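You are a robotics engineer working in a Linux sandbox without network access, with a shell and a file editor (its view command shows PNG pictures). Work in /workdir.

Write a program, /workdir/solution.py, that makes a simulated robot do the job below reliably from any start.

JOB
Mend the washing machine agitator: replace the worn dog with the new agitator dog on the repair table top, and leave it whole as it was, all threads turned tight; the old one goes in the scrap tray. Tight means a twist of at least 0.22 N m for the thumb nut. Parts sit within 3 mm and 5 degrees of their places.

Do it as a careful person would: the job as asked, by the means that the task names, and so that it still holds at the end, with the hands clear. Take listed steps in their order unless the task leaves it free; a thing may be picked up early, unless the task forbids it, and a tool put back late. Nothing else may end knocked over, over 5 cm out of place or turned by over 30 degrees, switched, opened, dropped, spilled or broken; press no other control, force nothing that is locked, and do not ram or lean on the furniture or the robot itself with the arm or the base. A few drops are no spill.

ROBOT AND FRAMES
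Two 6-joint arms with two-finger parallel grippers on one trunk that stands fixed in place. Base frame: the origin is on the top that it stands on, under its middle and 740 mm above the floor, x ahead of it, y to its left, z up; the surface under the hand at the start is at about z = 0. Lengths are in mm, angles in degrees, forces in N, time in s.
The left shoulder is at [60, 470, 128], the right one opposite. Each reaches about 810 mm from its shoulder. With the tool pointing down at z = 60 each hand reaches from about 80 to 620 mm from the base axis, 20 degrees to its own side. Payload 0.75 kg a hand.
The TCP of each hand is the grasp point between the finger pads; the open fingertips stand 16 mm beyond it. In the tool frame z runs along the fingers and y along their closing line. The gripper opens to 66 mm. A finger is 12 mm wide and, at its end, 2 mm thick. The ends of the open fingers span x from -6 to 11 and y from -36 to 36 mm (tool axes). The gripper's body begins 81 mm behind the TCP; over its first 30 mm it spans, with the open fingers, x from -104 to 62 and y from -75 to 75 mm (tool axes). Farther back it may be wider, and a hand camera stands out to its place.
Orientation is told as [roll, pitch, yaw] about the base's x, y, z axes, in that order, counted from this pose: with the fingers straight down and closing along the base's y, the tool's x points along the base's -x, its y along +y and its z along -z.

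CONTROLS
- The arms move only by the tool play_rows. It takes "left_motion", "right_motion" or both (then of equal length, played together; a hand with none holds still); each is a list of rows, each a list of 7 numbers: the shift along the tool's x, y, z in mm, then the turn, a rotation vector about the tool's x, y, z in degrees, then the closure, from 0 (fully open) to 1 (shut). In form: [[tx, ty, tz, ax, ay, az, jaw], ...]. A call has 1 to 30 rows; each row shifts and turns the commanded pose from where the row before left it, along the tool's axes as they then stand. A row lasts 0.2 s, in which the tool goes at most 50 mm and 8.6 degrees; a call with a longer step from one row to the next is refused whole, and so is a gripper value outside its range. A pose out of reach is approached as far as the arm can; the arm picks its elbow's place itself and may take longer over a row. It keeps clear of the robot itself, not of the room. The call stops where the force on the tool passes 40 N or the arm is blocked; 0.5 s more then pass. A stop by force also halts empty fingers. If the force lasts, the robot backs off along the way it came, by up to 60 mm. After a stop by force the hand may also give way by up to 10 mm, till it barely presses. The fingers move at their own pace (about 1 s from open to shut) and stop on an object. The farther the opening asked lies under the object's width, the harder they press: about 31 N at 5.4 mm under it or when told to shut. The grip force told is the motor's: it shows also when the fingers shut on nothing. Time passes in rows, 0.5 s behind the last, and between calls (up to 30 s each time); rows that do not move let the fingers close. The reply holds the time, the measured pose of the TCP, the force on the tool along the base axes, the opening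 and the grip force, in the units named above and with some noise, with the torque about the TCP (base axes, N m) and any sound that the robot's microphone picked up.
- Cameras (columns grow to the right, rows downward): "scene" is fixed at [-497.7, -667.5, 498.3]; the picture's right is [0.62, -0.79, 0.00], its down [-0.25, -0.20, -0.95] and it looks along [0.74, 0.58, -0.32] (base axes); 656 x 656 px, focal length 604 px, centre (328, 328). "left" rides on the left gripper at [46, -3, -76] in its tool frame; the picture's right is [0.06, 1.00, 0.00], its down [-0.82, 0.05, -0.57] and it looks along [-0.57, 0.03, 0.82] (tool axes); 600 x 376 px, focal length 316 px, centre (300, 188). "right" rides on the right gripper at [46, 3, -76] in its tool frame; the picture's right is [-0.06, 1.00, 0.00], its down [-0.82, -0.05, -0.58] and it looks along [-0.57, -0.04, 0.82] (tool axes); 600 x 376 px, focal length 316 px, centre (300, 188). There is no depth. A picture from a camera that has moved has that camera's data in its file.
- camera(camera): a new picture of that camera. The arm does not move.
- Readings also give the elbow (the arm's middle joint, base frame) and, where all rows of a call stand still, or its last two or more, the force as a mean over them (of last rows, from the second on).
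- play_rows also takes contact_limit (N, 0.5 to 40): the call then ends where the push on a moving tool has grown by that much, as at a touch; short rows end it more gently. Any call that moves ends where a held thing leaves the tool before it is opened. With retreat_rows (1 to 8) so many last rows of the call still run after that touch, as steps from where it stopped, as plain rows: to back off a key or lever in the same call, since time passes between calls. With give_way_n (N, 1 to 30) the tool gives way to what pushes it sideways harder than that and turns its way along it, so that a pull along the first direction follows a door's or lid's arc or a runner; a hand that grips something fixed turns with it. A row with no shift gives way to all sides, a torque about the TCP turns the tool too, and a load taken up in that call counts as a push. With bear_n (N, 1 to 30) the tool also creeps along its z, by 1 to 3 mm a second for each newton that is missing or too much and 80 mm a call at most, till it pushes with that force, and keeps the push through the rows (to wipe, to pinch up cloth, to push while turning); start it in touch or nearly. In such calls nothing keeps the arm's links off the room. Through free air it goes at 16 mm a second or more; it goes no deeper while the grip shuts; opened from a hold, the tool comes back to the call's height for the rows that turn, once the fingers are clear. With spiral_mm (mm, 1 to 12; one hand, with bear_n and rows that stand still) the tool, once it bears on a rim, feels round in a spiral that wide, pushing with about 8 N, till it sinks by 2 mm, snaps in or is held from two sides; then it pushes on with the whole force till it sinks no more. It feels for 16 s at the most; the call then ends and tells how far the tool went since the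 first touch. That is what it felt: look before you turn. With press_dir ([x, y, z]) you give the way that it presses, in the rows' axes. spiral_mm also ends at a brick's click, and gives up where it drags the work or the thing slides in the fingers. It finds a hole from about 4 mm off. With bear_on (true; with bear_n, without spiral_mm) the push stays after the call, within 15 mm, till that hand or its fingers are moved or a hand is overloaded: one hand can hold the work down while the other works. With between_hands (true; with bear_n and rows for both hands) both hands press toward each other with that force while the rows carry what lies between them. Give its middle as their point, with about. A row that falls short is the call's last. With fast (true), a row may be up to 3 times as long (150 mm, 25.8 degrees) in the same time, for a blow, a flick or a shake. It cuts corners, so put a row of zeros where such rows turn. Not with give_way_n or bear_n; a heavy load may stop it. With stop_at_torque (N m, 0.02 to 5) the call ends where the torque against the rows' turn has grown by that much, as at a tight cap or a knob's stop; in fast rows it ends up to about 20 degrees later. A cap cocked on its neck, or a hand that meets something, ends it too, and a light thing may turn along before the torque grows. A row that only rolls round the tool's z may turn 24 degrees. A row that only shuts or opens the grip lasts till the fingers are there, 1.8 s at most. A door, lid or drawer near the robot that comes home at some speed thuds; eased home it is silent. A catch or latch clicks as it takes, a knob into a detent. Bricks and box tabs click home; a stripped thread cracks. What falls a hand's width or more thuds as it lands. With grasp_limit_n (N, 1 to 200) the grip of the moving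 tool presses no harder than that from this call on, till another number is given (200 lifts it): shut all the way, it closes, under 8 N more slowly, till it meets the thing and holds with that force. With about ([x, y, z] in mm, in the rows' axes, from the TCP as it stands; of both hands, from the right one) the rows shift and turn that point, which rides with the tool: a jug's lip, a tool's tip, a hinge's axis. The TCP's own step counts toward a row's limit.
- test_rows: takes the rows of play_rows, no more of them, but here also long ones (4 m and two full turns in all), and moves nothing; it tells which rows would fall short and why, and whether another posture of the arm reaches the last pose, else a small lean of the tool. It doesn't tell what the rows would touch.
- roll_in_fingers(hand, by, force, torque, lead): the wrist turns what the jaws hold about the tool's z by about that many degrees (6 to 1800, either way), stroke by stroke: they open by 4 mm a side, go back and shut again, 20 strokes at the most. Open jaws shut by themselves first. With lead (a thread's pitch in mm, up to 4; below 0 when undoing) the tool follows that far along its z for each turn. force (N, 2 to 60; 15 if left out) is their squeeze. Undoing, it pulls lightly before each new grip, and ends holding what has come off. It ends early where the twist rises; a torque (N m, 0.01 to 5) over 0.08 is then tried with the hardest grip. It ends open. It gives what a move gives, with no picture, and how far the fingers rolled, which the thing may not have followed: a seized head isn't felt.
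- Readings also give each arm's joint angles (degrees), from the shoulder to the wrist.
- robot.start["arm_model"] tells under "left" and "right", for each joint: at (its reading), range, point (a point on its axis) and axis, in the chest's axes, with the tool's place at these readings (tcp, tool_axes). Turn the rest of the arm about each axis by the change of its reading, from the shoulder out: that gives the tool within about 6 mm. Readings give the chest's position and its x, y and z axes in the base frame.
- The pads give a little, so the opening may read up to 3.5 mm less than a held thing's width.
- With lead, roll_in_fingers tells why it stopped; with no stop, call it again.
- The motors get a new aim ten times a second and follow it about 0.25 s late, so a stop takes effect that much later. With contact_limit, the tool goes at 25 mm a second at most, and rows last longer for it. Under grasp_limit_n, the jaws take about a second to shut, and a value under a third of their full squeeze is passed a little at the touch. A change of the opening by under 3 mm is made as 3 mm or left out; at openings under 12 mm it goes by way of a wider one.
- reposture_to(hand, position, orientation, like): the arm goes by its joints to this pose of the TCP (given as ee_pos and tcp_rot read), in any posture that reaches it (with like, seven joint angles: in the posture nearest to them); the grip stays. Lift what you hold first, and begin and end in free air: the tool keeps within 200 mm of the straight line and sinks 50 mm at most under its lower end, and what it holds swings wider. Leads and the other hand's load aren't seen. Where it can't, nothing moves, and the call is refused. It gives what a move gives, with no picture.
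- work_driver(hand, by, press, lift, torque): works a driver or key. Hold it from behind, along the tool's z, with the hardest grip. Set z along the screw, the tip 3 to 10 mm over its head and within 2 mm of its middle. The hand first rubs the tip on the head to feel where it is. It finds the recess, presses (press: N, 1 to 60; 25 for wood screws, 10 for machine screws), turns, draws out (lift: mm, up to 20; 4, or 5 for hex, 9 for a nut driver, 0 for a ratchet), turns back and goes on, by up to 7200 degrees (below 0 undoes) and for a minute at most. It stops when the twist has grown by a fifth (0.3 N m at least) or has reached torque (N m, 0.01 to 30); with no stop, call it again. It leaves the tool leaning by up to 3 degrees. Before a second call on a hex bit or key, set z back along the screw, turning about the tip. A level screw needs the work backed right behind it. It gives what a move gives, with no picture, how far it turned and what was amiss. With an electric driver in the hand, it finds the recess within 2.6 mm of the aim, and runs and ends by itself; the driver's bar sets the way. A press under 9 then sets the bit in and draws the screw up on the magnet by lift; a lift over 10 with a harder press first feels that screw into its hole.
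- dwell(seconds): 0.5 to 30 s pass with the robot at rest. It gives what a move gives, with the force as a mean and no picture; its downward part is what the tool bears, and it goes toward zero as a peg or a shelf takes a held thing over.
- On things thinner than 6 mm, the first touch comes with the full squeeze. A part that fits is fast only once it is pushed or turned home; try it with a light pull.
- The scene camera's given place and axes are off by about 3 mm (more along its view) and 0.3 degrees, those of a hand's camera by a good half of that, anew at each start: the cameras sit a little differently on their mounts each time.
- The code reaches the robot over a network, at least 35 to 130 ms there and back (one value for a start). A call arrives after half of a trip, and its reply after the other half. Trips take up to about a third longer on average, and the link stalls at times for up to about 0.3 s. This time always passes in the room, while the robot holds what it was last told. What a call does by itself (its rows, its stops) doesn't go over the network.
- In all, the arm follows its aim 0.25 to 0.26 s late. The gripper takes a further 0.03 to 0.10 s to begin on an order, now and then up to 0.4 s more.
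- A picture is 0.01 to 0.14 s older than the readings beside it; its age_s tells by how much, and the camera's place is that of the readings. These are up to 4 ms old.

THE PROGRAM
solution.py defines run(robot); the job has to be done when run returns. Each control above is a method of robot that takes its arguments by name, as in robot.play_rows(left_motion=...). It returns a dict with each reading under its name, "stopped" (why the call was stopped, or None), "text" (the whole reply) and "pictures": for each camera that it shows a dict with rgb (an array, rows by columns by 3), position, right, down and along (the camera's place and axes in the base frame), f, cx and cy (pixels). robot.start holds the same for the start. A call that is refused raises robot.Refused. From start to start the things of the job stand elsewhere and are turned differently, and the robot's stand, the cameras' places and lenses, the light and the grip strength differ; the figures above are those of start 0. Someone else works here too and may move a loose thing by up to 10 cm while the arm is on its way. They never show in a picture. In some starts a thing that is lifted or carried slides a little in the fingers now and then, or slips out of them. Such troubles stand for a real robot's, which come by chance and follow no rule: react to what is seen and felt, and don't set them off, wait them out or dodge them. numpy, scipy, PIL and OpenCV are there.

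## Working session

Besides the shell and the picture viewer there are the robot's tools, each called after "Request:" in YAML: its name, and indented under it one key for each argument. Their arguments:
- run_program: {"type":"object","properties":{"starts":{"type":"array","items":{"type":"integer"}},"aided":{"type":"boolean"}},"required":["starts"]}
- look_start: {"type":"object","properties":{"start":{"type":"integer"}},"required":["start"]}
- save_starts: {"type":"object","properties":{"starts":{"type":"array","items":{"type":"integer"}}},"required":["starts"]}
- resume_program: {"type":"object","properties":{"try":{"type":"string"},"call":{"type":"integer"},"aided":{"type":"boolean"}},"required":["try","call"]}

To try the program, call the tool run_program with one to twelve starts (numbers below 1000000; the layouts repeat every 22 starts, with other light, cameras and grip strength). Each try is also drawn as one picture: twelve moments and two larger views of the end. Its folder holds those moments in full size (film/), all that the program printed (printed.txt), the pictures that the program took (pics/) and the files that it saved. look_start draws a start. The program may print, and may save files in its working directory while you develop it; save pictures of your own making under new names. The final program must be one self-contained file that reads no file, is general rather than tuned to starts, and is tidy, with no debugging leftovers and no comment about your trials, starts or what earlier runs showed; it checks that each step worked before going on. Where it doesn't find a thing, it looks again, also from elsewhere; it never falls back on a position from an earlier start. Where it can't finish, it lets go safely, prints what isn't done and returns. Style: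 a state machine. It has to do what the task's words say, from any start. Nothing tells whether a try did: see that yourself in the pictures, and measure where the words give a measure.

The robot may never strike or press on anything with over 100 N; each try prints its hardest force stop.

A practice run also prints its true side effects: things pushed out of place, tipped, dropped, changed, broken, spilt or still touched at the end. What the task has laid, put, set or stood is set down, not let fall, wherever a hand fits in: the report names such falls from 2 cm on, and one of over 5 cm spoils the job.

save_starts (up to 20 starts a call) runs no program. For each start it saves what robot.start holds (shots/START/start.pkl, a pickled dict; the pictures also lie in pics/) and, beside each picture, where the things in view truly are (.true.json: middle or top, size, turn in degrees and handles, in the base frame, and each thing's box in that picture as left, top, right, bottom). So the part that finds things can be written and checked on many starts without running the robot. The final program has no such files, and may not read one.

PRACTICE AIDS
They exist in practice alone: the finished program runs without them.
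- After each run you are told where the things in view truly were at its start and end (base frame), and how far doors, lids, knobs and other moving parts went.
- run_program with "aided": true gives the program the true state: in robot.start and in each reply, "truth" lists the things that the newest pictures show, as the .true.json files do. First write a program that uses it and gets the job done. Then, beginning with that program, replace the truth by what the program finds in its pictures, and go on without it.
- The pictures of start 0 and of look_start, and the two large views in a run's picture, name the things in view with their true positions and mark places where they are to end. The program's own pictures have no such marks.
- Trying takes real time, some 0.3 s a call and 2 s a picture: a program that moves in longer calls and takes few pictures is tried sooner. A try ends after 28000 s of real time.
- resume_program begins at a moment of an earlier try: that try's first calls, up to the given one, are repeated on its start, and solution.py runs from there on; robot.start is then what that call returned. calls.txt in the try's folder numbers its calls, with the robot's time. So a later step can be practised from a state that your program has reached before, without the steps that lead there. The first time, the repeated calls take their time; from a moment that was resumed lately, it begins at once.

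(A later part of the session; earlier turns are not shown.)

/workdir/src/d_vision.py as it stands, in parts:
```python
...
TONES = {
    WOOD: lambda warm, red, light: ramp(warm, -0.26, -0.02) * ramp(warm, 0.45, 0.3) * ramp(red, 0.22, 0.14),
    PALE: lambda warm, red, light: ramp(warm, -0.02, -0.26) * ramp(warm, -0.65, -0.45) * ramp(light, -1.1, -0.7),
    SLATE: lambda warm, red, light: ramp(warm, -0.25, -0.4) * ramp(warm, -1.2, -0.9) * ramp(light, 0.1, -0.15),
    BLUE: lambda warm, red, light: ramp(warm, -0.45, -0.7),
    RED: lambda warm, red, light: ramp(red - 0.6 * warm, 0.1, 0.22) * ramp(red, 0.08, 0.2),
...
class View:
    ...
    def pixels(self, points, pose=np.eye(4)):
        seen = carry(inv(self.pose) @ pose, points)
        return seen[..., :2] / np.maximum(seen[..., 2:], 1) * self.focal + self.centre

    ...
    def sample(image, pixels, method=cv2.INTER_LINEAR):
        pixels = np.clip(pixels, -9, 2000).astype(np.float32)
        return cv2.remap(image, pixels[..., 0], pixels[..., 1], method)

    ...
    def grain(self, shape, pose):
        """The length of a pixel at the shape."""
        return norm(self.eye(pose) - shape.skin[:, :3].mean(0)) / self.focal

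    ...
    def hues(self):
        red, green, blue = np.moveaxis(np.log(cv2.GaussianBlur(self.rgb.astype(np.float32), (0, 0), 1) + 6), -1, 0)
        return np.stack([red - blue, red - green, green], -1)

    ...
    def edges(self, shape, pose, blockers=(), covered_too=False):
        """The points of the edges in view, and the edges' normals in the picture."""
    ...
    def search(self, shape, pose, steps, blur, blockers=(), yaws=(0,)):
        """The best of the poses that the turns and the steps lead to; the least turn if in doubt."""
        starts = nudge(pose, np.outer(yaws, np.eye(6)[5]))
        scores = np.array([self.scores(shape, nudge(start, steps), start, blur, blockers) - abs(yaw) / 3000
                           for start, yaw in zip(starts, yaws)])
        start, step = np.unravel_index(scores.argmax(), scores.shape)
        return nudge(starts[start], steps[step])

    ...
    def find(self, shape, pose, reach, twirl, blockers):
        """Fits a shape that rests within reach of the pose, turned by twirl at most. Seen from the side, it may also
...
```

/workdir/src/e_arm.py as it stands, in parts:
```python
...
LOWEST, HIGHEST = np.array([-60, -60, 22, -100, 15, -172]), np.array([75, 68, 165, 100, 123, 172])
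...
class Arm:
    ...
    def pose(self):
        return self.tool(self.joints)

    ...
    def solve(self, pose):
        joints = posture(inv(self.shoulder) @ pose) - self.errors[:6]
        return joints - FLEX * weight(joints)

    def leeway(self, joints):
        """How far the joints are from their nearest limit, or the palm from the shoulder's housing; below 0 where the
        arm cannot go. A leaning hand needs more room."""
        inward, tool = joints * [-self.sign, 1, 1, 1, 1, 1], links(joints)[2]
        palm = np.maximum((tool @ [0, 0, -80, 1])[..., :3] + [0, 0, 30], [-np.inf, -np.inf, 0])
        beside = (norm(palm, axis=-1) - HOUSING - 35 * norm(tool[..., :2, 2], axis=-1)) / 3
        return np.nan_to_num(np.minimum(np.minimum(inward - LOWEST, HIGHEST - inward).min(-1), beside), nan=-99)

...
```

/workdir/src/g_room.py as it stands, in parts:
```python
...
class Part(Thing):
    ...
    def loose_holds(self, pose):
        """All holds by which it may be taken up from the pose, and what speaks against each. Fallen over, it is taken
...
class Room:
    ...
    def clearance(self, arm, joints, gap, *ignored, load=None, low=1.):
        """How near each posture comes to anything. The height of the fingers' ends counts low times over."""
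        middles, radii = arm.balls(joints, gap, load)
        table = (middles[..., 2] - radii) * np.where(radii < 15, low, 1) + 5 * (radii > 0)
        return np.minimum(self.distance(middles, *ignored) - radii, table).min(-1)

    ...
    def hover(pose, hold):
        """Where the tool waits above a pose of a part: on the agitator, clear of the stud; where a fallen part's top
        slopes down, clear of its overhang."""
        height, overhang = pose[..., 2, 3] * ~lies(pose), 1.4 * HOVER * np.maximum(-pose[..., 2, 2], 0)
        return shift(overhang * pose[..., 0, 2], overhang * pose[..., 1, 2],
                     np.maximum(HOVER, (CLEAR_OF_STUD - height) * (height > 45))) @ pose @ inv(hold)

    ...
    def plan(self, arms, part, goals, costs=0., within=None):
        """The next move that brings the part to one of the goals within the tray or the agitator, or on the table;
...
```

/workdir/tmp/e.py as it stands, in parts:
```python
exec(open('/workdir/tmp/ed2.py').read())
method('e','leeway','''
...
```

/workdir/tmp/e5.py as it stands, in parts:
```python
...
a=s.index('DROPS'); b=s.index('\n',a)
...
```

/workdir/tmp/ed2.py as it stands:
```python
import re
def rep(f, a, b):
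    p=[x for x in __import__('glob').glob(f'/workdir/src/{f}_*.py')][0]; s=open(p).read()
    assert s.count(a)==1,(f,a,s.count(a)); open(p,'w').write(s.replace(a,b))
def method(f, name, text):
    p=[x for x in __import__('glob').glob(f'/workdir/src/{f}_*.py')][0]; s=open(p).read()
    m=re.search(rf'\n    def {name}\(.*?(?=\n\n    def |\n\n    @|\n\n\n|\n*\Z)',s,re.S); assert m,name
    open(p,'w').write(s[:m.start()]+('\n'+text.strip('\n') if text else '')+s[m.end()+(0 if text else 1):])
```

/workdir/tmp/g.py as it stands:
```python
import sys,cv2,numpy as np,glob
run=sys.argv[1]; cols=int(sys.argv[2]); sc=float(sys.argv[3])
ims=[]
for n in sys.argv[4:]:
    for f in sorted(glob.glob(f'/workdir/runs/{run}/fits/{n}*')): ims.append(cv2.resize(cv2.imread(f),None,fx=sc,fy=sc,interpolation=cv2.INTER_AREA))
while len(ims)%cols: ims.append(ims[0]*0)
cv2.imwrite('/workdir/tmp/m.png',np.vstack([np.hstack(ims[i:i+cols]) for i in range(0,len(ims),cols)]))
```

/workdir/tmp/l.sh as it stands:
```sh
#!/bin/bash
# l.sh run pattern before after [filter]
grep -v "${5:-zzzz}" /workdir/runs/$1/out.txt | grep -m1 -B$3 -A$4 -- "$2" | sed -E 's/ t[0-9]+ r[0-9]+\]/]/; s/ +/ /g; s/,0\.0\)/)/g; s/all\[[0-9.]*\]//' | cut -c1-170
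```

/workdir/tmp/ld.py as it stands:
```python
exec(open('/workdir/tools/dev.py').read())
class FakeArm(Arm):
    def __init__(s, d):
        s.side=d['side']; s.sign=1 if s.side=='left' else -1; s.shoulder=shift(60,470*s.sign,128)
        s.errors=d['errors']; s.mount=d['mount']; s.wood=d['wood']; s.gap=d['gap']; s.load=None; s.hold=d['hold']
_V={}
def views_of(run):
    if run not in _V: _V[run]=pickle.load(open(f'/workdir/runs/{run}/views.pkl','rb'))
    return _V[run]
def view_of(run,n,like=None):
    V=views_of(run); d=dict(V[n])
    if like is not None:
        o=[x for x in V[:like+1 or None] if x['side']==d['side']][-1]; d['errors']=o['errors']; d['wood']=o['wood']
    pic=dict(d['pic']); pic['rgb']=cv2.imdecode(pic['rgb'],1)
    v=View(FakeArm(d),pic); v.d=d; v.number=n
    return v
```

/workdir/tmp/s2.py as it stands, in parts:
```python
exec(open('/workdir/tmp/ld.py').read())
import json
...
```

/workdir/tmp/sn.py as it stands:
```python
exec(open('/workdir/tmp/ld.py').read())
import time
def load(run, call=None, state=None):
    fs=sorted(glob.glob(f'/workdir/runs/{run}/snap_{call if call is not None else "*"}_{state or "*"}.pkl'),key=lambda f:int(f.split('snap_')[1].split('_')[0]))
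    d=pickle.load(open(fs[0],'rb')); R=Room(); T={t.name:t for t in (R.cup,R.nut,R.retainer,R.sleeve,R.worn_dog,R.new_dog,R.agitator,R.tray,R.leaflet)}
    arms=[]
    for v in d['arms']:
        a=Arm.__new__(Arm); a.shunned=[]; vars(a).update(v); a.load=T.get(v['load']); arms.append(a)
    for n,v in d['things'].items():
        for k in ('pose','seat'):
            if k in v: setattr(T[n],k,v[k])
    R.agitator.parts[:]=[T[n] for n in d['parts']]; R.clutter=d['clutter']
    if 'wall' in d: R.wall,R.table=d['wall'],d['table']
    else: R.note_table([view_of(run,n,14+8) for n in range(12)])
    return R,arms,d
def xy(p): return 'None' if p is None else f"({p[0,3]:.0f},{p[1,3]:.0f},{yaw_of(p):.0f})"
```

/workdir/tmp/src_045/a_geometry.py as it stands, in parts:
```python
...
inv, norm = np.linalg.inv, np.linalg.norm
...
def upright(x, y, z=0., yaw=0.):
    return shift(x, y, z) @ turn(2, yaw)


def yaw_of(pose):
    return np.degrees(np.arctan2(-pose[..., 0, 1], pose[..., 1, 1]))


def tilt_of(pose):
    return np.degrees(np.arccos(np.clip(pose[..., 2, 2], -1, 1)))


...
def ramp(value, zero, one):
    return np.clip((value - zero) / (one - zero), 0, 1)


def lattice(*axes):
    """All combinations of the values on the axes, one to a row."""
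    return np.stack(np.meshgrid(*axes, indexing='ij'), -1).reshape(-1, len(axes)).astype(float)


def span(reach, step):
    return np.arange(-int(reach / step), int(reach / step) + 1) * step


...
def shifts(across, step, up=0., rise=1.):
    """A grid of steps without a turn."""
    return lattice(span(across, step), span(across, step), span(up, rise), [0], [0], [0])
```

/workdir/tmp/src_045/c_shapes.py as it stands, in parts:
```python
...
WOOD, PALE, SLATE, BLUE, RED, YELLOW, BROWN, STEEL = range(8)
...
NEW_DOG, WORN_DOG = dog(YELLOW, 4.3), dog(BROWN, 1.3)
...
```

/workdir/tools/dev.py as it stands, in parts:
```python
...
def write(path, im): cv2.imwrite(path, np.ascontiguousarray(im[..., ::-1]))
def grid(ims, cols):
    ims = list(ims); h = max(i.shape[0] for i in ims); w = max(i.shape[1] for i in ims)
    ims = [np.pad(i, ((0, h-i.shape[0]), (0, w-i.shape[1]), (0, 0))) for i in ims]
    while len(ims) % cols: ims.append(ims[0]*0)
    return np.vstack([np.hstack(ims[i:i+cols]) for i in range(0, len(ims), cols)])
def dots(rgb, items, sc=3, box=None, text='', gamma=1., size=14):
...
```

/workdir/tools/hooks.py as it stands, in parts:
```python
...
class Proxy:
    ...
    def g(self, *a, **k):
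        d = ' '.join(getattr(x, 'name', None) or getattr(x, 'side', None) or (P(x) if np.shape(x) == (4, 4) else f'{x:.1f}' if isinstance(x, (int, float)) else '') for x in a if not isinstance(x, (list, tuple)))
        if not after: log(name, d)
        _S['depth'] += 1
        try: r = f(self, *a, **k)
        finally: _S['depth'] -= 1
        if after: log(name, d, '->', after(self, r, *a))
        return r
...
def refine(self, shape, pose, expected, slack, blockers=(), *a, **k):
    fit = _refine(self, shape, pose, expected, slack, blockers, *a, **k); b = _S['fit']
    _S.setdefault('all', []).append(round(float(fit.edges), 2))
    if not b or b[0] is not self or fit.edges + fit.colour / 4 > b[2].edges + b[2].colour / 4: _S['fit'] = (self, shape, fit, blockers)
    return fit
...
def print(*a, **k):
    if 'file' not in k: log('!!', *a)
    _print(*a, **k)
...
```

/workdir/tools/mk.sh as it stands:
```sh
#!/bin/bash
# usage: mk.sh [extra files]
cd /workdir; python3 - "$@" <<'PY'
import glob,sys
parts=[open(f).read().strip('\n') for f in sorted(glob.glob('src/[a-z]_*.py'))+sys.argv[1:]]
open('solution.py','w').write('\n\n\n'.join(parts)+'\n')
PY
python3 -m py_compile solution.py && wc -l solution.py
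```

```bash
cd /workdir; cat > tmp/k3.py <<'E'
exec(open('/workdir/tmp/sn.py').read())
R,arms,d=load('054_start304',404); D=R.new_dog; arm=arms[1]
print(arm.errors, xy(D.pose), xy(R.agitator.pose))
holds,c=D.loose_holds(D.pose); tools=D.pose@inv(holds)
for nm,T in (('grasp',tools),('hover',R.hover(D.pose,holds))):
    q=arm.solve(T); lw=arm.leeway(q); room=R.clearance(arm,np.nan_to_num(q),D.opening,D,low=8)
    if nm=='grasp': q0,lw0,room0=q,lw,room
o=np.argsort(-np.minimum(np.minimum(lw,lw0)*3,np.minimum(room,room0)-5))
for i in o[:14]: print(q0[i].round(),round(lw0[i],1),round(lw[i],1),round(room0[i],1),round(room[i],1),c[i],round(180-tilt_of(tools[i])))
print('ignoring q1')
HIGHEST[0]=100
lw0=arm.leeway(q0); lw=arm.leeway(q)
o=np.argsort(-np.minimum(np.minimum(lw,lw0)*3,np.minimum(room,room0)-5))
for i in o[:10]: print(q0[i].round(),round(lw0[i],1),round(lw[i],1),round(room0[i],1),round(room[i],1),c[i],round(180-tilt_of(tools[i])))
E
python3 tmp/k3.py; grep -h 'fly.*q \[' runs/0[345]*/out.txt | sed -E 's/.*fly (left|right).*q \[ *(-?[0-9]+)\..*/\1 \2/' | sort -k2,2n | awk '{a[$1]=a[$1]" "$2} END{for(k in a){n=split(a[k],b," "); print k,b[1],b[2],b[5],b[n-4],b[n-1],b[n]}}'; ls tmp/*.py | wc -l; grep -l test_rows tmp/*.py tools/*.py | head
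```

```text
[-3.53 -0.62 -0.29  6.99  2.92  1.63 -1.61  0.78  6.22  0.01 -0.08  0.01] (12,-190,106) (220,-196,-147)
[  76.    9.  133.   38.   58. -138.] -1.4 -1.4 -0.9 -0.6 4.25 40
[  77.   18.  123.   32.   71. -148.] -1.6 -1.6 -2.9 4.2 0.0 47
[  78.   31.  111.   28.   88. -157.] -3.4 -3.4 -0.1 16.9 4.25 60
[  79.   14.  125.   29.   66. -144.] -4.3 -4.3 7.8 16.3 0.0 40
[  80.   27.  113.   26.   83. -155.] -4.8 -4.8 3.1 28.3 4.25 53
[ 79.  14. 125.  29.  66.  36.] -4.3 -4.3 -10.1 12.4 0.0 40
[ 80.  -6. 161.  99.  30.  34.] -5.3 -5.3 20.5 49.2 4.25 47
[  80.   -6.  161.   99.   30. -146.] -5.3 -5.3 25.8 57.0 4.25 47
[  81.   23.  115.   24.   79. -153.] -6.2 -6.2 10.1 36.6 4.25 47
[ 81.  23. 115.  24.  79.  27.] -6.2 -6.2 -4.5 20.5 4.25 47
[ 82.   5. 133.  30.  52.  53.] -7.1 -7.1 -0.8 3.0 4.25 30
[  82.    5.  133.   30.   52. -127.] -7.1 -7.1 17.3 33.0 4.25 30
[ 80.  27. 113.  26.  83.  25.] -4.8 -4.8 -16.8 9.9 4.25 53
[  76.   -2.  163.  107.   40. -159.] -7.3 -1.4 14.7 49.7 4.25 53
ignoring q1
[  87.   13.  121.   17.   66. -145.] 13.1 13.1 36.3 61.4 4.25 30
[  92.    1.  133.   13.   46. -106.] 7.7 7.7 42.7 66.0 4.25 15
[ 85.  -9. 157.  81.  23.  56.] 7.6 10.2 36.3 60.8 4.25 40
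[  85.   -9.  157.   81.   23. -124.] 7.5 10.2 36.2 60.8 4.25 40
[ 87.  13. 121.  17.  66.  35.] 13.1 13.1 27.4 52.3 4.25 30
[ 93.   4. 130.  11.  50.  60.] 7.2 7.2 35.9 38.5 0.0 15
[  93.    4.  130.   11.   50. -120.] 7.2 7.2 42.6 71.7 0.0 15
[ 92.   1. 133.  13.  46.  74.] 7.7 7.7 25.0 28.1 4.25 15
[  84.    9.  127.   23.   59. -136.] 16.0 16.0 22.9 42.6 0.0 30
[  94.    6.  127.    8.   54. -134.] 5.9 5.9 42.6 77.6 4.25 15
left -75 -75 -75 48 58 59
right -58 -58 -58 75 75 75
88
tmp/x_j1.py
tools/e4.py
```

```bash
cd /workdir; cat tmp/x_j1.py | head -40; grep -l 'j1' runs/*/printed.txt 2>/dev/null | head; for f in runs/*/solution.py; do if grep -q "test_rows" $f; then echo $f; fi; done | tail -5
```

```text
def run(robot):
    a = Arm(robot, 'right'); seen = set()
    a.follow(a.arc(a.pose, upright(200, -280, 120, 50) @ DOWN))
    for z in (25, 150):
      for yaw in (90, 0, 180):
        log('z', z, 'yaw', yaw)
        for x in (160, 130, 100, 70, 40, 10, -20):
            row = ''
            for y in range(-300, -59, 30):
                g = shift(-60, 470, -128) @ upright(x, y, z, yaw) @ DOWN
                st = untwist(inv(a.command) @ g)
                r = robot.test_rows(right_motion=[[*map(float, st), 0.]]); t = r['text']
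                ok = 'short' not in t or 'none' in t.lower() or 'no row' in t.lower()
                k = re.sub(r'[-\d.]+', '#', t)
                if k not in seen: seen.add(k); log('   TEXT', x, y, t)
                row += f" {list(sorted(seen)).index(k) if 0 else ('.' if ok else 'P' if 'another posture' in t and 'no other' not in t else 'X')}{posture(g)[0]:4.0f}"
            log(f'{x:4d}', row)
runs/007_start21/solution.py
runs/032_start0/solution.py
runs/044_start0/solution.py
```

```bash
cd /workdir; sed -E 's/^\[[^]]*\]//' runs/032_start0/out.txt | cut -c1-330 | head -60
```

```text
z 25 yaw 90
   TEXT 160 -300 every row is in reach
 160  .  60 .  63 .  67 .  69 .  71 .  73 .  74 .  75 .  76
   TEXT 130 -150 right hand would fall short: row 1 (row 1: the arm would meet the robot's body; short by 7.0 mm and 2.0 degrees; no clear posture reaches the last pose from here; it does with the tool turned by [-11.0, 11.0, 0.0] degrees about the base axes)
 130  .  68 .  71 .  73 .  75 .  76 X  78 X  79 X  80 X  80
 100  .  77 X  79 X  80 X  81 X  82 X  83 X  83 X  84 X  84
  70  X  87 X  87 X  88 X  88 X  88 X  88 X  88 X  88 X  89
   TEXT 40 -120 right hand would fall short: row 1 (row 1: the arm would meet the robot's body; short by 129.0 mm and 21.0 degrees; no clear posture reaches the last pose from here)
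  40  X  97 X  96 X  95 X  94 X  94 X  94 X  93 X  93 X  93
  10  X 106 X 104 X 102 X 101 X 100 X  99 X  98 X  97 X  97
 -20  X 115 X 112 X 109 X 107 X 105 X 104 X 103 X 102 X 101
z 25 yaw 0
 160  .  60 .  63 .  67 .  69 .  71 .  73 .  74 .  75 .  76
 130  .  68 .  71 .  73 .  75 .  76 X  78 X  79 X  80 X  80
 100  .  77 X  79 X  80 X  81 X  82 X  83 X  83 X  84 X  84
  70  X  87 X  87 X  88 X  88 X  88 X  88 X  88 X  88 X  89
  40  X  97 X  96 X  95 X  94 X  94 X  94 X  93 X  93 X  93
  10  X 106 X 104 X 102 X 101 X 100 X  99 X  98 X  97 X  97
 -20  X 115 X 112 X 109 X 107 X 105 X 104 X 103 X 102 X 101
z 25 yaw 180
 160  .  60 .  63 .  67 .  69 .  71 .  73 .  74 .  75 .  76
 130  .  68 .  71 .  73 .  75 .  76 X  78 X  79 X  80 X  80
 100  .  77 X  79 X  80 X  81 X  82 X  83 X  83 X  84 X  84
  70  X  87 X  87 X  88 X  88 X  88 X  88 X  88 X  88 X  89
  40  X  97 X  96 X  95 X  94 X  94 X  94 X  93 X  93 X  93
  10  X 106 X 104 X 102 X 101 X 100 X  99 X  98 X  97 X  97
 -20  X 115 X 112 X 109 X 107 X 105 X 104 X 103 X 102 X 101
z 150 yaw 90
 160  .  60 .  63 .  67 .  69 .  71 .  73 .  74 .  75 .  76
 130  .  68 .  71 .  73 .  75 .  76 X  78 X  79 X  80 X  80
 100  .  77 X  79 X  80 X  81 X  82 X  83 X  83 X  84 X  84
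  70  X  87 X  87 X  88 X  88 X  88 X  88 X  88 X  88 X  89
  40  X  97 X  96 X  95 X  94 X  94 X  94 X  93 X  93 X  93
  10  X 106 X 104 X 102 X 101 X 100 X  99 X  98 X  97 X  97
 -20  X 115 X 112 X 109 X 107 X 105 X 104 X 103 X 102 X 101
z 150 yaw 0
 160  .  60 .  63 .  67 .  69 .  71 .  73 .  74 .  75 .  76
 130  .  68 .  71 .  73 .  75 .  76 X  78 X  79 X  80 X  80
 100  .  77 X  79 X  80 X  81 X  82 X  83 X  83 X  84 X  84
  70  X  87 X  87 X  88 X  88 X  88 X  88 X  88 X  88 X  89
  40  X  97 X  96 X  95 X  94 X  94 X  94 X  93 X  93 X  93
  10  X 106 X 104 X 102 X 101 X 100 X  99 X  98 X  97 X  97
 -20  X 115 X 112 X 109 X 107 X 105 X 104 X 103 X 102 X 101
z 150 yaw 180
 160  .  60 .  63 .  67 .  69 .  71 .  73 .  74 .  75 .  76
 130  .  68 .  71 .  73 .  75 .  76 X  78 X  79 X  80 X  80
 100  .  77 X  79 X  80 X  81 X  82 X  83 X  83 X  84 X  84
  70  X  87 X  87 X  88 X  88 X  88 X  88 X  88 X  88 X  89
  40  X  97 X  96 X  95 X  94 X  94 X  94 X  93 X  93 X  93
  10  X 106 X 104 X 102 X 101 X 100 X  99 X  98 X  97 X  97
 -20  X 115 X 112 X 109 X 107 X 105 X 104 X 103 X 102 X 101
```

```bash
cd /workdir; cat > tmp/k4.py <<'E'
exec(open('/workdir/tmp/sn.py').read())
import sys
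for run in ('054_start304','054_start308','045_start111'):
  R,arms,d=load(run,None,'DOG_IN'); D=R.new_dog; p0=D.pose.copy(); e0=[a.errors.copy() for a in arms]
  print(run,xy(p0),xy(R.agitator.pose),e0[0][0],e0[1][0])
  for skews in ([0,-17,17],[0,-17,17,-34,34],[0,-15,15,-30,30,45]):
    D.grasps,D.skews=lattice(np.arange(0,360,90),skews).T; out=[]
    rng=np.random.default_rng(0)
    for k in range(24):
        D.pose=upright(*(p0[:2,3]+rng.normal(0,6,2)),0,rng.uniform(0,360))
        try: out.append(round(R.plan(arms,D,(R.agitator.pose@D.seat)[None],0,R.agitator).effort))
        except Blocked: out.append('--')
    print(skews,*out)
E
python3 tmp/k4.py
```

```text
054_start304 (14,-194,30) (221,-194,-148) -1.0244882919735736 -3.5298782745402297
[0, -17, 17] -- 27 -- -- 37 -- -- 23 -- 27 33 30 34 30 27 26 -- -- 37 53 34 31 30 34
[0, -17, 17, -34, 34] 37 27 42 36 37 35 37 23 33 27 33 30 34 30 27 26 40 41 37 35 34 31 30 34
[0, -15, 15, -30, 30, 45] 36 27 38 38 36 35 42 23 32 27 33 37 35 30 27 26 35 37 37 37 32 31 30 34
054_start308 (38,-171,14) (252,-149,167) -0.035701400606097625 0.7970988736303389
[0, -17, 17] 24 21 27 22 29 26 24 22 23 22 22 29 21 27 22 22 30 29 23 25 27 23 26 27
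[0, -17, 17, -34, 34] 24 21 27 22 29 26 24 22 23 22 22 26 21 26 22 22 26 29 23 25 27 23 26 27
[0, -15, 15, -30, 30, 45] 24 21 27 22 29 25 24 21 22 22 22 29 21 27 22 22 29 28 23 25 26 23 26 27Traceback (most recent call last):
  File "/workdir/tmp/k4.py", line 4, in <module>
    R,arms,d=load(run,None,'DOG_IN'); D=R.new_dog; p0=D.pose.copy(); e0=[a.errors.copy() for a in arms]
             ~~~~^^^^^^^^^^^^^^^^^^^
  File "<string>", line 5, in load
IndexError: list index out of range
```

```bash
cd /workdir; cat > tmp/k5.py <<'E'
import glob,re
for f in sorted(glob.glob('/workdir/runs/0[345]*/out.txt')):
    L=open(f).read().split('\n')
    for k,l in enumerate(L):
        if 'approach new dog' in l:
            seg=L[k:k+22]; g=[i for i,x in enumerate(seg) if 'grip 0.0' in x]
            if not g: continue
            s=[x for x in seg[:g[0]] if 'sight new dog' in x]
            if not s: continue
            m=re.search(r'True \(.*?\|([-\d.]+),([-\d.]+)\)',s[-1]); t=re.search(r'-> ([\d.]+) \(.*?\|([-\d.]+),([-\d.]+)\)',seg[g[0]])
            if not m or not t: continue
            sk=(float(t[2])-float(m[1])+45)%90-45
            if abs(sk)>8:
                b=[x for x in seg[g[0]:] if 'behold' in x]
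                print(f.split('/')[-2],'skew',round(sk),'lean',t[3],'gap',t[1],re.sub(r' +',' ',b[0].split('behold new dog')[1])[:150] if b else [x for x in seg if '!!' in x][:1])
E
python3 tmp/k5.py | tail -12
```

```text
(no output)
```

```bash
cd /workdir; sed -i 's/abs(sk)>8/abs(sk)>2/' tmp/k5.py; python3 tmp/k5.py | tail -5; cat > tmp/e1.py <<'E'
exec(open('/workdir/tmp/ed2.py').read())
rep('g','[0, -17, 17]','span(34, 17)')
E
python3 tmp/e1.py; cat > tmp/res.py <<'E'
RESUME = ('054_start304', 404); STOP = 'SLEEVE_ON'
E
tools/mk.sh tools/hooks.py tmp/res.py
```

```text
1976 solution.py
```

Request:
resume_program:
  try: "054_start304"
  call: 404
  aided: true

```text
start 304: the program ran to its end; ended at 872 s after 131 calls; force stops 0; side effects: none; picture: runs/060_start304/film.png
truly, at the start (base frame, mm): agitator base middle [211.0, -142.0, 105.0], turned -57.0 degrees; thrust ring middle [211.0, -142.0, 57.0], turned -57.0 degrees; agitator dog middle [19.0, -205.0, 11.0], turned 105.0 degrees; auger sleeve middle [211.0, -142.0, 108.0], turned -57.0 degrees; retainer plate middle [211.0, -142.0, 166.0], turned -57.0 degrees; softener cup middle [211.0, -142.0, 198.0], turned -57.0 degrees; scrap top [299.0, 141.0, 4.0], turned -84.0 degrees; leaflet middle [525.0, -411.0, 133.0], turned -87.0 degrees; washer parts box middle [530.0, 420.0, 40.0], turned -78.0 degrees
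truly, at the end (base frame, mm): agitator base middle [225.0, -198.0, 105.0], turned -56.0 degrees; thrust ring middle [224.0, -198.0, 58.0], turned -55.0 degrees; dog carrier middle [225.0, -198.0, 113.0], turned -56.0 degrees; agitator dog middle [241.0, -221.0, 123.0], turned -56.0 degrees; agitator dog middle [248.0, -182.0, 123.0], turned 34.0 degrees; agitator dog middle [19.0, -205.0, 11.0], turned 105.0 degrees; auger sleeve middle [297.0, -425.0, 48.0], turned -114.0 degrees; retainer plate middle [250.0, -597.0, 10.0], turned -175.0 degrees; thumb nut middle [376.0, -598.0, 9.0], turned 179.0 degrees; softener cup middle [437.0, -94.0, 37.0], turned -57.0 degrees; worn dog middle [297.0, 142.0, 15.0], turned -144.0 degrees; scrap top [299.0, 141.0, 4.0], turned -84.0 degrees; leaflet middle [525.0, -411.0, 133.0], turned -87.0 degrees; washer parts box middle [530.0, 420.0, 40.0], turned -78.0 degrees
While trying to set in the new dog: the new dog has moved.
While trying to set in the new dog: the new dog has moved.
While trying to set in the new dog: no hand can bring the new dog to its place.
While trying to set in the new dog: the new dog has moved.
While trying to set in the new dog: the new dog has moved.
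While trying to set in the new dog: no hand can bring the new dog to its place.
Not done: set in the new dog; put on the sleeve; put on the retainer; screw the nut tight; press on the cup; slide the agitator back.
```

```bash
cd /workdir; tmp/l.sh 055_start304 'approach new' 0 34 'settle' | sed -E 's/all\[.*//'
```

```text
grep: /workdir/runs/055_start304/out.txt: No such file or directory
```

```bash
cd /workdir; tmp/l.sh 060_start304 'approach new' 0 42 'grip\|recover\|STATE\|agitator\|put_on' | sed -E 's/all\[.*//' | head -30;  python3 tmp/g.py 060_start304 3 0.4 002 003 004 005 006 007 008 009; ls runs/060_start304/fits | head -14 | tr '\n' ' '
```

```text
[409] approach new dog 
[412] fly right (17.0,-193.8,62.6|140.4,47.0) -> miss [ 0.97 -3.63 1.92] q [ 73. -10. 152. 63. 44. -127.]
[413] sight new dog (11.9,-189.6,0.5|106.4) 14.0 1.0 -> True (11.9,-190.2,0.6|103.8) T(19,-205,0|105,0) #2 e0.69 c0.37 
[414] settle (16.8,-194.6,55.7|137.8,47.0) 1.5 3.0 -> [-0.27 -0.81 0.47 -0.03 -0.11 -0.04]
[419] lower (16.8,-194.6,27.7|137.8,47.0) 7.0 -> 0.6 at (17.6,-196.3,28.3|137.3,46.5) F 2.0
[420] sight new dog (11.9,-190.2,0.6|103.8) 14.0 0.0 -> True (-3.4,-177.0,-6.8|117.5) T(19,-205,0|105,0) #3 e0.53 c0.82 
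[420] !! While trying to set in the new dog: the new dog has moved.
[424] locate new dog
[425] fly right (124.5,-221.3,261.7|160.0,15.0) -> miss [ 0.38 4.18 -1.23] q [ 67. -17. 104. 9. 93. -97.]
[426] sight new dog (-3.4,-177.0,-6.8|117.5) 18.0 1.0 -> True (9.5,-196.5,-6.7|99.8) T(19,-205,0|105,0) #4 e0.79 c0.09 
[427] fly right (212.7,-208.1,256.9|58.0) -> miss [ 0.03 0. -1.6 ] q [ 63. -10. 97. -7. 91. -1.]
[430] fly right (197.8,-210.7,245.0|33.1) -> miss [ 0.74 1.32 -0.85] q [ 66. -11. 100. -7. 89. 27.]
[431] approach new dog 
[434] fly right (14.1,-201.3,55.5|133.8,47.0) -> miss [ 0.02 -0.79 -1.74] q [ 75. -12. 156. 72. 37. -129.]
[435] sight new dog (9.5,-196.5,-6.7|99.8) 14.0 1.0 -> True (13.9,-192.4,-5.3|-147.3) T(19,-205,0|105,0) #7 e0.62 c0.73 
[437] fly right (18.9,-196.7,56.8|139.7,47.0) -> miss [-1.68 -2.23 -0.28] q [ 73. -9. 153. 65. 43. -130.]
[438] sight new dog (13.9,-192.4,-5.3|-147.3) 14.0 1.0 -> True (6.8,-181.6,-4.9|-158.7) T(19,-205,0|105,0) #8 e0.53 c0.62 
[440] fly right (12.2,-185.4,57.3|145.3,47.0) -> miss [ 1.91 -0.79 -0.07] q [ 73. -5. 148. 63. 46. -132.]
[441] sight new dog (6.8,-181.6,-4.9|-158.7) 14.0 1.0 -> True (10.4,-190.2,-0.2|104.1) T(19,-205,0|105,0) #9 e0.71 c0.42 
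[443] fly right (15.3,-194.6,61.9|138.1,47.0) -> miss [ 0.45 0.12 -0.69] q [ 74. -10. 153. 66. 42. -128.]
[444] sight new dog (10.4,-190.2,-0.2|104.1) 14.0 1.0 -> True (11.5,-189.8,0.2|103.8) T(19,-205,0|105,0) #10 e0.67 c0.41 
[447] settle (16.4,-194.2,55.3|137.8,47.0) 1.5 3.0 -> [-0.36 -0.91 0.38 -0.2 -0.38 -0.04]
[452] lower (16.4,-194.2,27.3|137.8,47.0) 7.0 -> 1.4 at (17.3,-193.8,28.7|137.7,47.0) F 2.7
[453] sight new dog (11.5,-189.8,0.2|103.8) 14.0 0.0 -> True (-1.4,-179.0,-6.6|106.9) T(19,-205,0|105,0) #11 e0.60 c0.82 
[453] !! While trying to set in the new dog: the new dog has moved.
[457] locate new dog
[458] fly right (126.4,-223.3,261.9|160.0,15.0) -> miss [3.4 4.04 0.83] q [ 66. -17. 104. 9. 94. -98.]
[459] sight new dog (-1.4,-179.0,-6.6|106.9) 18.0 1.0 -> True (13.3,-197.9,22.0|-79.6,1.3) T(19,-205,0|105,0) #12 e0.76 c-0.07 
[459] approach new dog 
[459] !! While trying to set in the new dog: no hand can bring the new dog to its place.
000_agitator.jpg 001_agitator.jpg 002_newdog.jpg 003_newdog.jpg 004_newdog.jpg 005_agitator.jpg 006_agitator.jpg 007_newdog.jpg 008_newdog.jpg 009_newdog.jpg 010_newdog.jpg 011_newdog.jpg 012_newdog.jpg 013_agitator.jpg 
```

```bash
cd /workdir; python3 - <<'E'
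import cv2,glob,numpy as np
ims=[]
for n in ('002','003','004','008','011','012'):
    im=cv2.imread(glob.glob(f'runs/060_start304/fits/{n}*')[0]); m=(im[...,0]>200)&(im[...,1]<90)&(im[...,2]>200); y,x=np.nonzero(m); cy,cx=int(y.mean()),int(x.mean())
    r=150 if n not in('004','012') else 60
    c=np.pad(im,((200,200),(200,200),(0,0)))[cy+200-r:cy+200+r,cx+200-r:cx+200+r]; c=cv2.resize(c,(420,420),interpolation=cv2.INTER_CUBIC); cv2.putText(c,n,(5,20),0,.7,(0,255,0),2); ims.append(c)
cv2.imwrite('tmp/m.png',np.vstack([np.hstack(ims[:3]),np.hstack(ims[3:])]))
E
```

```text
<stdin>:4: RuntimeWarning: Mean of empty slice.
numpy/_core/_methods.py:144: RuntimeWarning: invalid value encountered in scalar divide
  ret = ret.dtype.type(ret / rcount)
Traceback (most recent call last):
  File "<stdin>", line 4, in <module>
ValueError: cannot convert float NaN to integer
```

View /workdir/tmp/m.png

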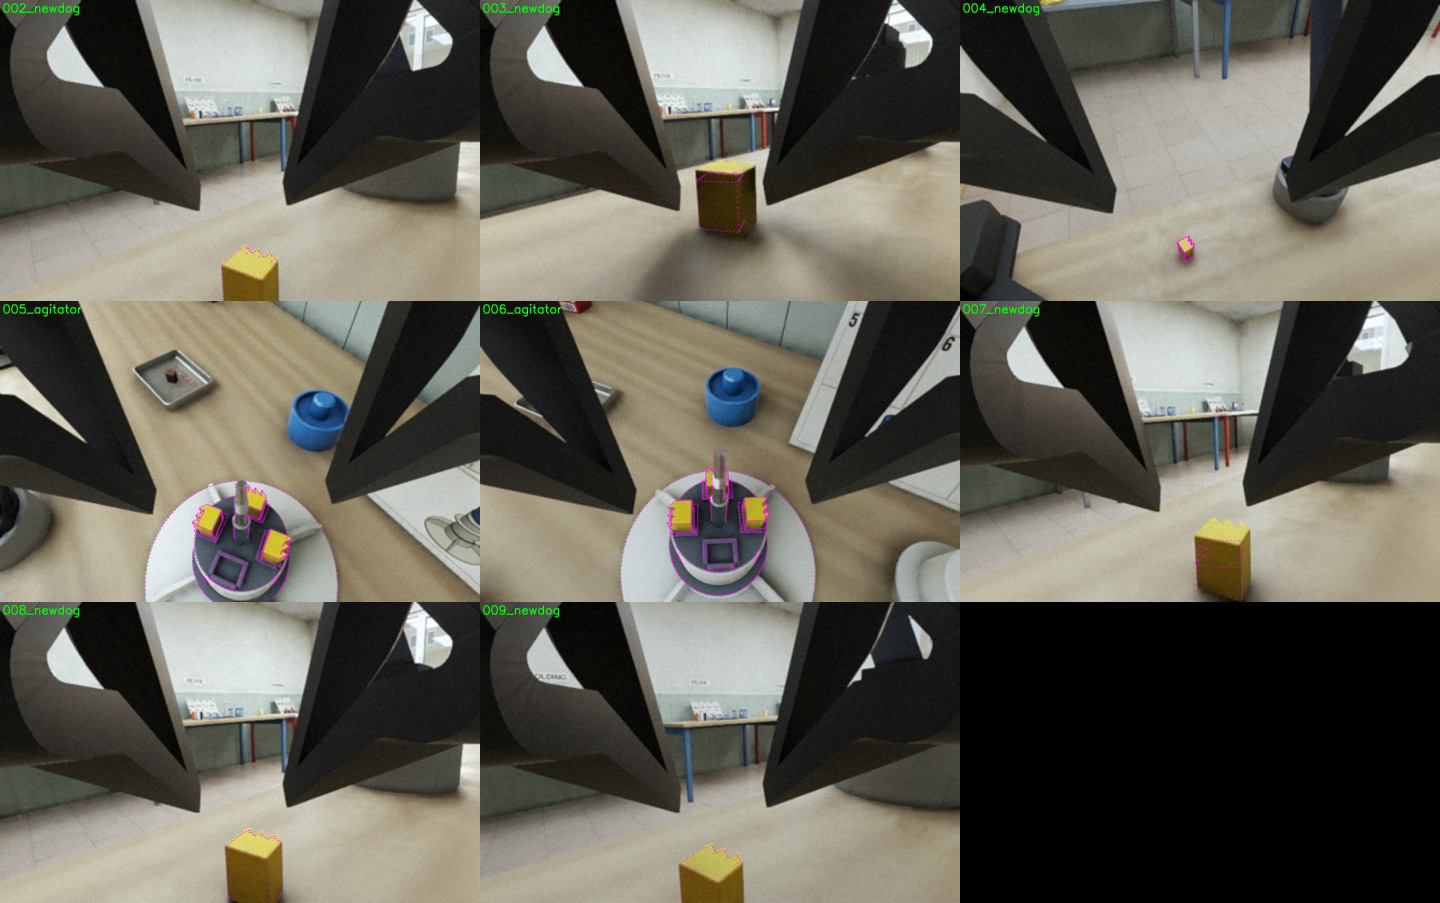

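```bash
cd /workdir; cat > tmp/k6.py <<'E'
exec(open('/workdir/tmp/ld.py').read())
run='060_start304'; ims=[]
for n in (2,3,7,8,11):
    v=view_of(run,n); g=upright(11.9,-190.2,0.6,103.8)
    eye=(v.pose-g)[:3,3]; print(n,'eye',eye,eye[2]/norm(eye),'grain',v.grain(NEW_DOG,g))
    p=v.search(NEW_DOG,g,shifts(12,1,8,1),1,(),span(12,3)); f=v.refine(NEW_DOG,p,p,(10,10,10,2,2,10))
    print('  best',f.pose[:3,3],yaw_of(f.pose),tilt_of(f.pose),f.edges,f.colour)
    for r in (14,4):
        h=v.find(NEW_DOG,g,r,4,()); print('  find',r,h.pose[:3,3],round(yaw_of(h.pose)),round(h.edges,2),round(h.colour,2))
    c=v.pixels(np.array([[0,0,11.]]),f.pose)[0]
    ims.append(cv2.resize(dots(v.rgb,[(v.pixels(v.edges(NEW_DOG,g)[0],g),(0,255,255)),(v.pixels(v.edges(NEW_DOG,f.pose)[0],f.pose),(255,0,255))],4,(c[0]-65,c[1]-65,c[0]+65,c[1]+65),str(n),0.7,20),(400,400)))
write('/workdir/tmp/m.png',grid(ims,3))
E
python3 tmp/k6.py
```

```text
2 eye [ 66.3  -63.34  79.77] 0.6563673328175137 grain 0.36047852601345565
  best [  11.56 -189.61    0.89] 104.19561478132994 2.2687786007619417 0.84375 0.35477736592292786
  find 14 [  11.9  -190.18    0.6 ] 104 0.69 0.37
  find 4 [  11.92 -190.21    0.63] 104 0.69 0.37
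3 eye [ 63.66 -64.74  43.14] 0.42917489700093797 grain 0.302665199876267
  best [  -3.39 -177.04   -6.87] 117.13094271605807 0.35459646693997493 0.5760869565217391 0.8261680603027344
  find 14 [  -3.39 -177.     -6.84] 117 0.54 0.82
  find 4 [  11.27 -188.36    1.27] 105 0.6 0.18
7 eye [ 56.15 -74.17  68.71] 0.5941141909557539 grain 0.34409047280148747
  best [  12.41 -189.31    1.83] 105.07830903719447 2.011227423424399 0.8295454545454546 0.4174826741218567
  find 14 [  12.27 -189.38    1.38] 106 0.72 0.44
  find 4 [  12.28 -189.38    1.38] 106 0.73 0.44
8 eye [ 65.63 -64.67  71.33] 0.6121565300830824 grain 0.34628372468246016
  best [  11.99 -189.75    1.14] 104.56038002207369 2.071922592729944 0.7972972972972973 0.5014587640762329
  find 14 [  12.13 -190.02    0.91] 106 0.68 0.51
  find 4 [  12.14 -190.02    0.9 ] 106 0.69 0.51
11 eye [ 63.8  -61.92  42.9 ] 0.4345463160377071 grain 0.29679662101977083
  best [   1.83 -181.78   -5.42] 116.61169984979166 0.8485167362008961 0.6086956521739131 0.7612081170082092
  find 14 [  -1.51 -178.93   -6.63] 107 0.62 0.82
  find 4 [  11.65 -188.93    1.48] 106 0.61 0.26
```

View /workdir/tmp/m.png

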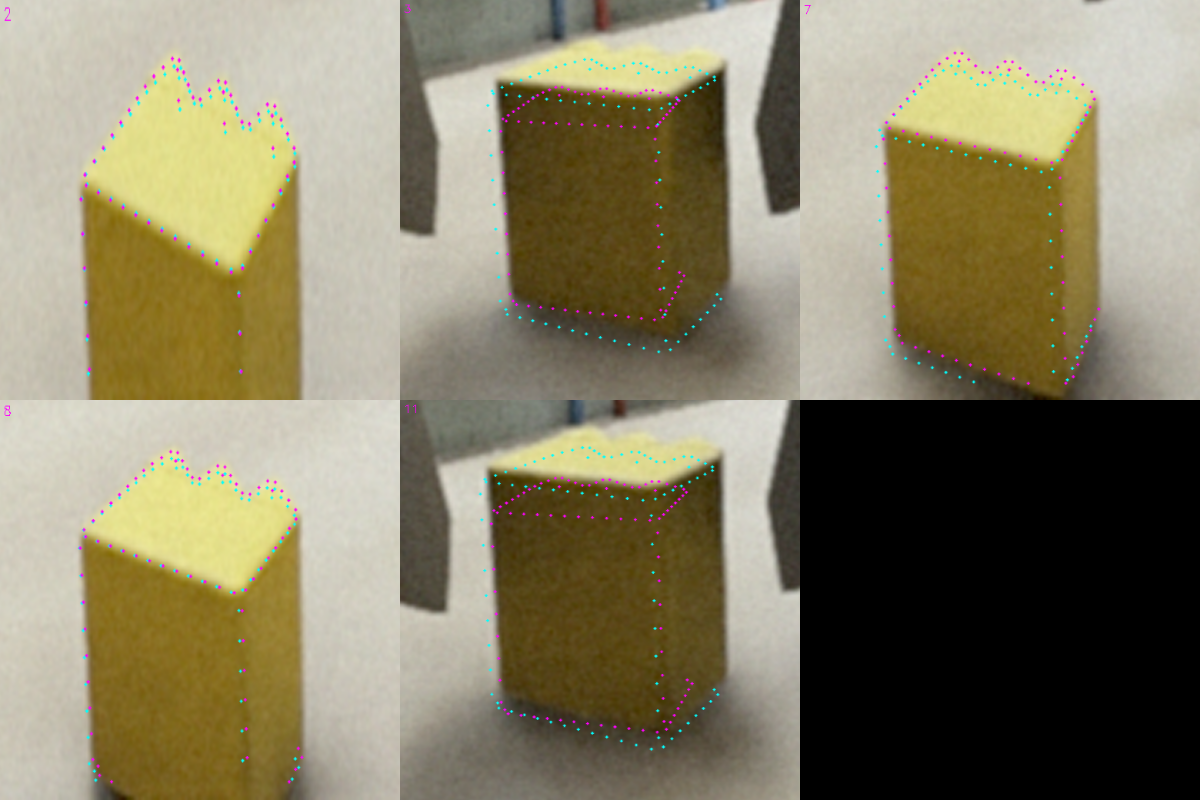

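```bash
cd /workdir; cat > tmp/k7.py <<'E'
exec(open('/workdir/tmp/ld.py').read())
v=view_of('060_start304',3); g=upright(11.3,-188.4,1.3,105)
print('wood',v.arm.wood,'top',v.sample(v.hues()-v.arm.wood,v.pixels(np.array([[0,0,22.],[0,4,22],[-7,0,10]]),g)[None])[0])
alts={'old':TONES[YELLOW],'a':lambda w,r,l: ramp(w-2.5*r,0.25,0.5)*ramp(w,-0.15,0.05),'b':lambda w,r,l: ramp(w-2.5*r,0.22,0.42)*ramp(w,-0.2,0.0)}
runs=sorted(glob.glob('/workdir/runs/054_start*')+glob.glob('/workdir/runs/045_start*'))
for run in runs:
    run=run.split('/')[-1]; acc={k:[] for k in alts}
    for n in range(0,22,2):
        v=view_of(run,n,22); w,r,l=np.moveaxis(v.hues()-v.arm.wood,-1,0); known=v.clear*np.maximum(ramp(l,-1.45,-1.05),ramp(abs(w+0.3),0.35,0.55))
        for k,f in alts.items(): acc[k].append(((f(w,r,l)*known)>0.5).sum())
    print(run,{k:int(np.mean(a)) for k,a in acc.items()}); _V.clear()
E
python3 tmp/k7.py
```

```text
wood [0.29 0.07 5.  ] top [[ 0.31 -0.04  0.38]
 [ 0.27 -0.04  0.39]
 [ 1.37  0.23 -1.16]]
045_start103 {'old': 105, 'a': 105, 'b': 114}
045_start105 {'old': 147, 'a': 147, 'b': 161}
045_start112 {'old': 74, 'a': 74, 'b': 79}
045_start113 {'old': 117, 'a': 117, 'b': 126}
045_start114 {'old': 115, 'a': 115, 'b': 122}
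045_start115 {'old': 73, 'a': 73, 'b': 78}
045_start116 {'old': 96, 'a': 96, 'b': 104}
045_start117 {'old': 158, 'a': 158, 'b': 170}
045_start118 {'old': 219, 'a': 220, 'b': 236}
045_start119 {'old': 87, 'a': 87, 'b': 92}
045_start120 {'old': 86, 'a': 87, 'b': 95}
045_start121 {'old': 96, 'a': 96, 'b': 101}
054_start300 {'old': 99, 'a': 99, 'b': 105}
054_start301 {'old': 88, 'a': 88, 'b': 96}
054_start302 {'old': 143, 'a': 143, 'b': 152}
054_start303 {'old': 100, 'a': 100, 'b': 106}
054_start304 {'old': 93, 'a': 94, 'b': 102}
054_start305 {'old': 125, 'a': 125, 'b': 136}
054_start306 {'old': 53, 'a': 53, 'b': 58}
054_start307 {'old': 122, 'a': 122, 'b': 132}
054_start308 {'old': 129, 'a': 130, 'b': 142}
054_start309 {'old': 75, 'a': 75, 'b': 84}
054_start310 {'old': 71, 'a': 71, 'b': 76}
054_start311 {'old': 107, 'a': 107, 'b': 117}
```

```bash
cd /workdir; python3 - <<'E'
s=open('/workdir/tmp/k7.py').read()
s=s.replace("'a':lambda w,r,l: ramp(w-2.5*r,0.25,0.5)*ramp(w,-0.15,0.05),'b':lambda w,r,l: ramp(w-2.5*r,0.22,0.42)*ramp(w,-0.2,0.0)","'a':lambda w,r,l: ramp(w-2.5*r,0.2,0.38)*ramp(w,0.05,0.22),'b':lambda w,r,l: ramp(w-2.5*r,0.15,0.33)*ramp(w,0.0,0.2),'c':lambda w,r,l: ramp(w-2.5*r+0.3*l.clip(0),0.25,0.5)*ramp(w+0.3*l.clip(0),0.1,0.3)")
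s=s.replace("+glob.glob('/workdir/runs/045_start*')","+glob.glob('/workdir/runs/045_start11[5-8]')")
open('/workdir/tmp/k7.py','w').write(s)
E
python3 tmp/k7.py | tail -16
```

```text
045_start115 {'old': 73, 'a': 81, 'b': 86, 'c': 73}
045_start116 {'old': 96, 'a': 109, 'b': 116, 'c': 98}
045_start117 {'old': 158, 'a': 177, 'b': 189, 'c': 159}
045_start118 {'old': 219, 'a': 244, 'b': 260, 'c': 221}
054_start300 {'old': 99, 'a': 110, 'b': 118, 'c': 99}
054_start301 {'old': 88, 'a': 101, 'b': 111, 'c': 89}
054_start302 {'old': 143, 'a': 157, 'b': 165, 'c': 145}
054_start303 {'old': 100, 'a': 111, 'b': 121, 'c': 101}
054_start304 {'old': 93, 'a': 106, 'b': 113, 'c': 99}
054_start305 {'old': 125, 'a': 143, 'b': 151, 'c': 127}
054_start306 {'old': 53, 'a': 62, 'b': 70, 'c': 53}
054_start307 {'old': 122, 'a': 138, 'b': 148, 'c': 123}
054_start308 {'old': 129, 'a': 148, 'b': 157, 'c': 135}
054_start309 {'old': 75, 'a': 88, 'b': 95, 'c': 76}
054_start310 {'old': 71, 'a': 78, 'b': 84, 'c': 71}
054_start311 {'old': 107, 'a': 122, 'b': 131, 'c': 107}
```

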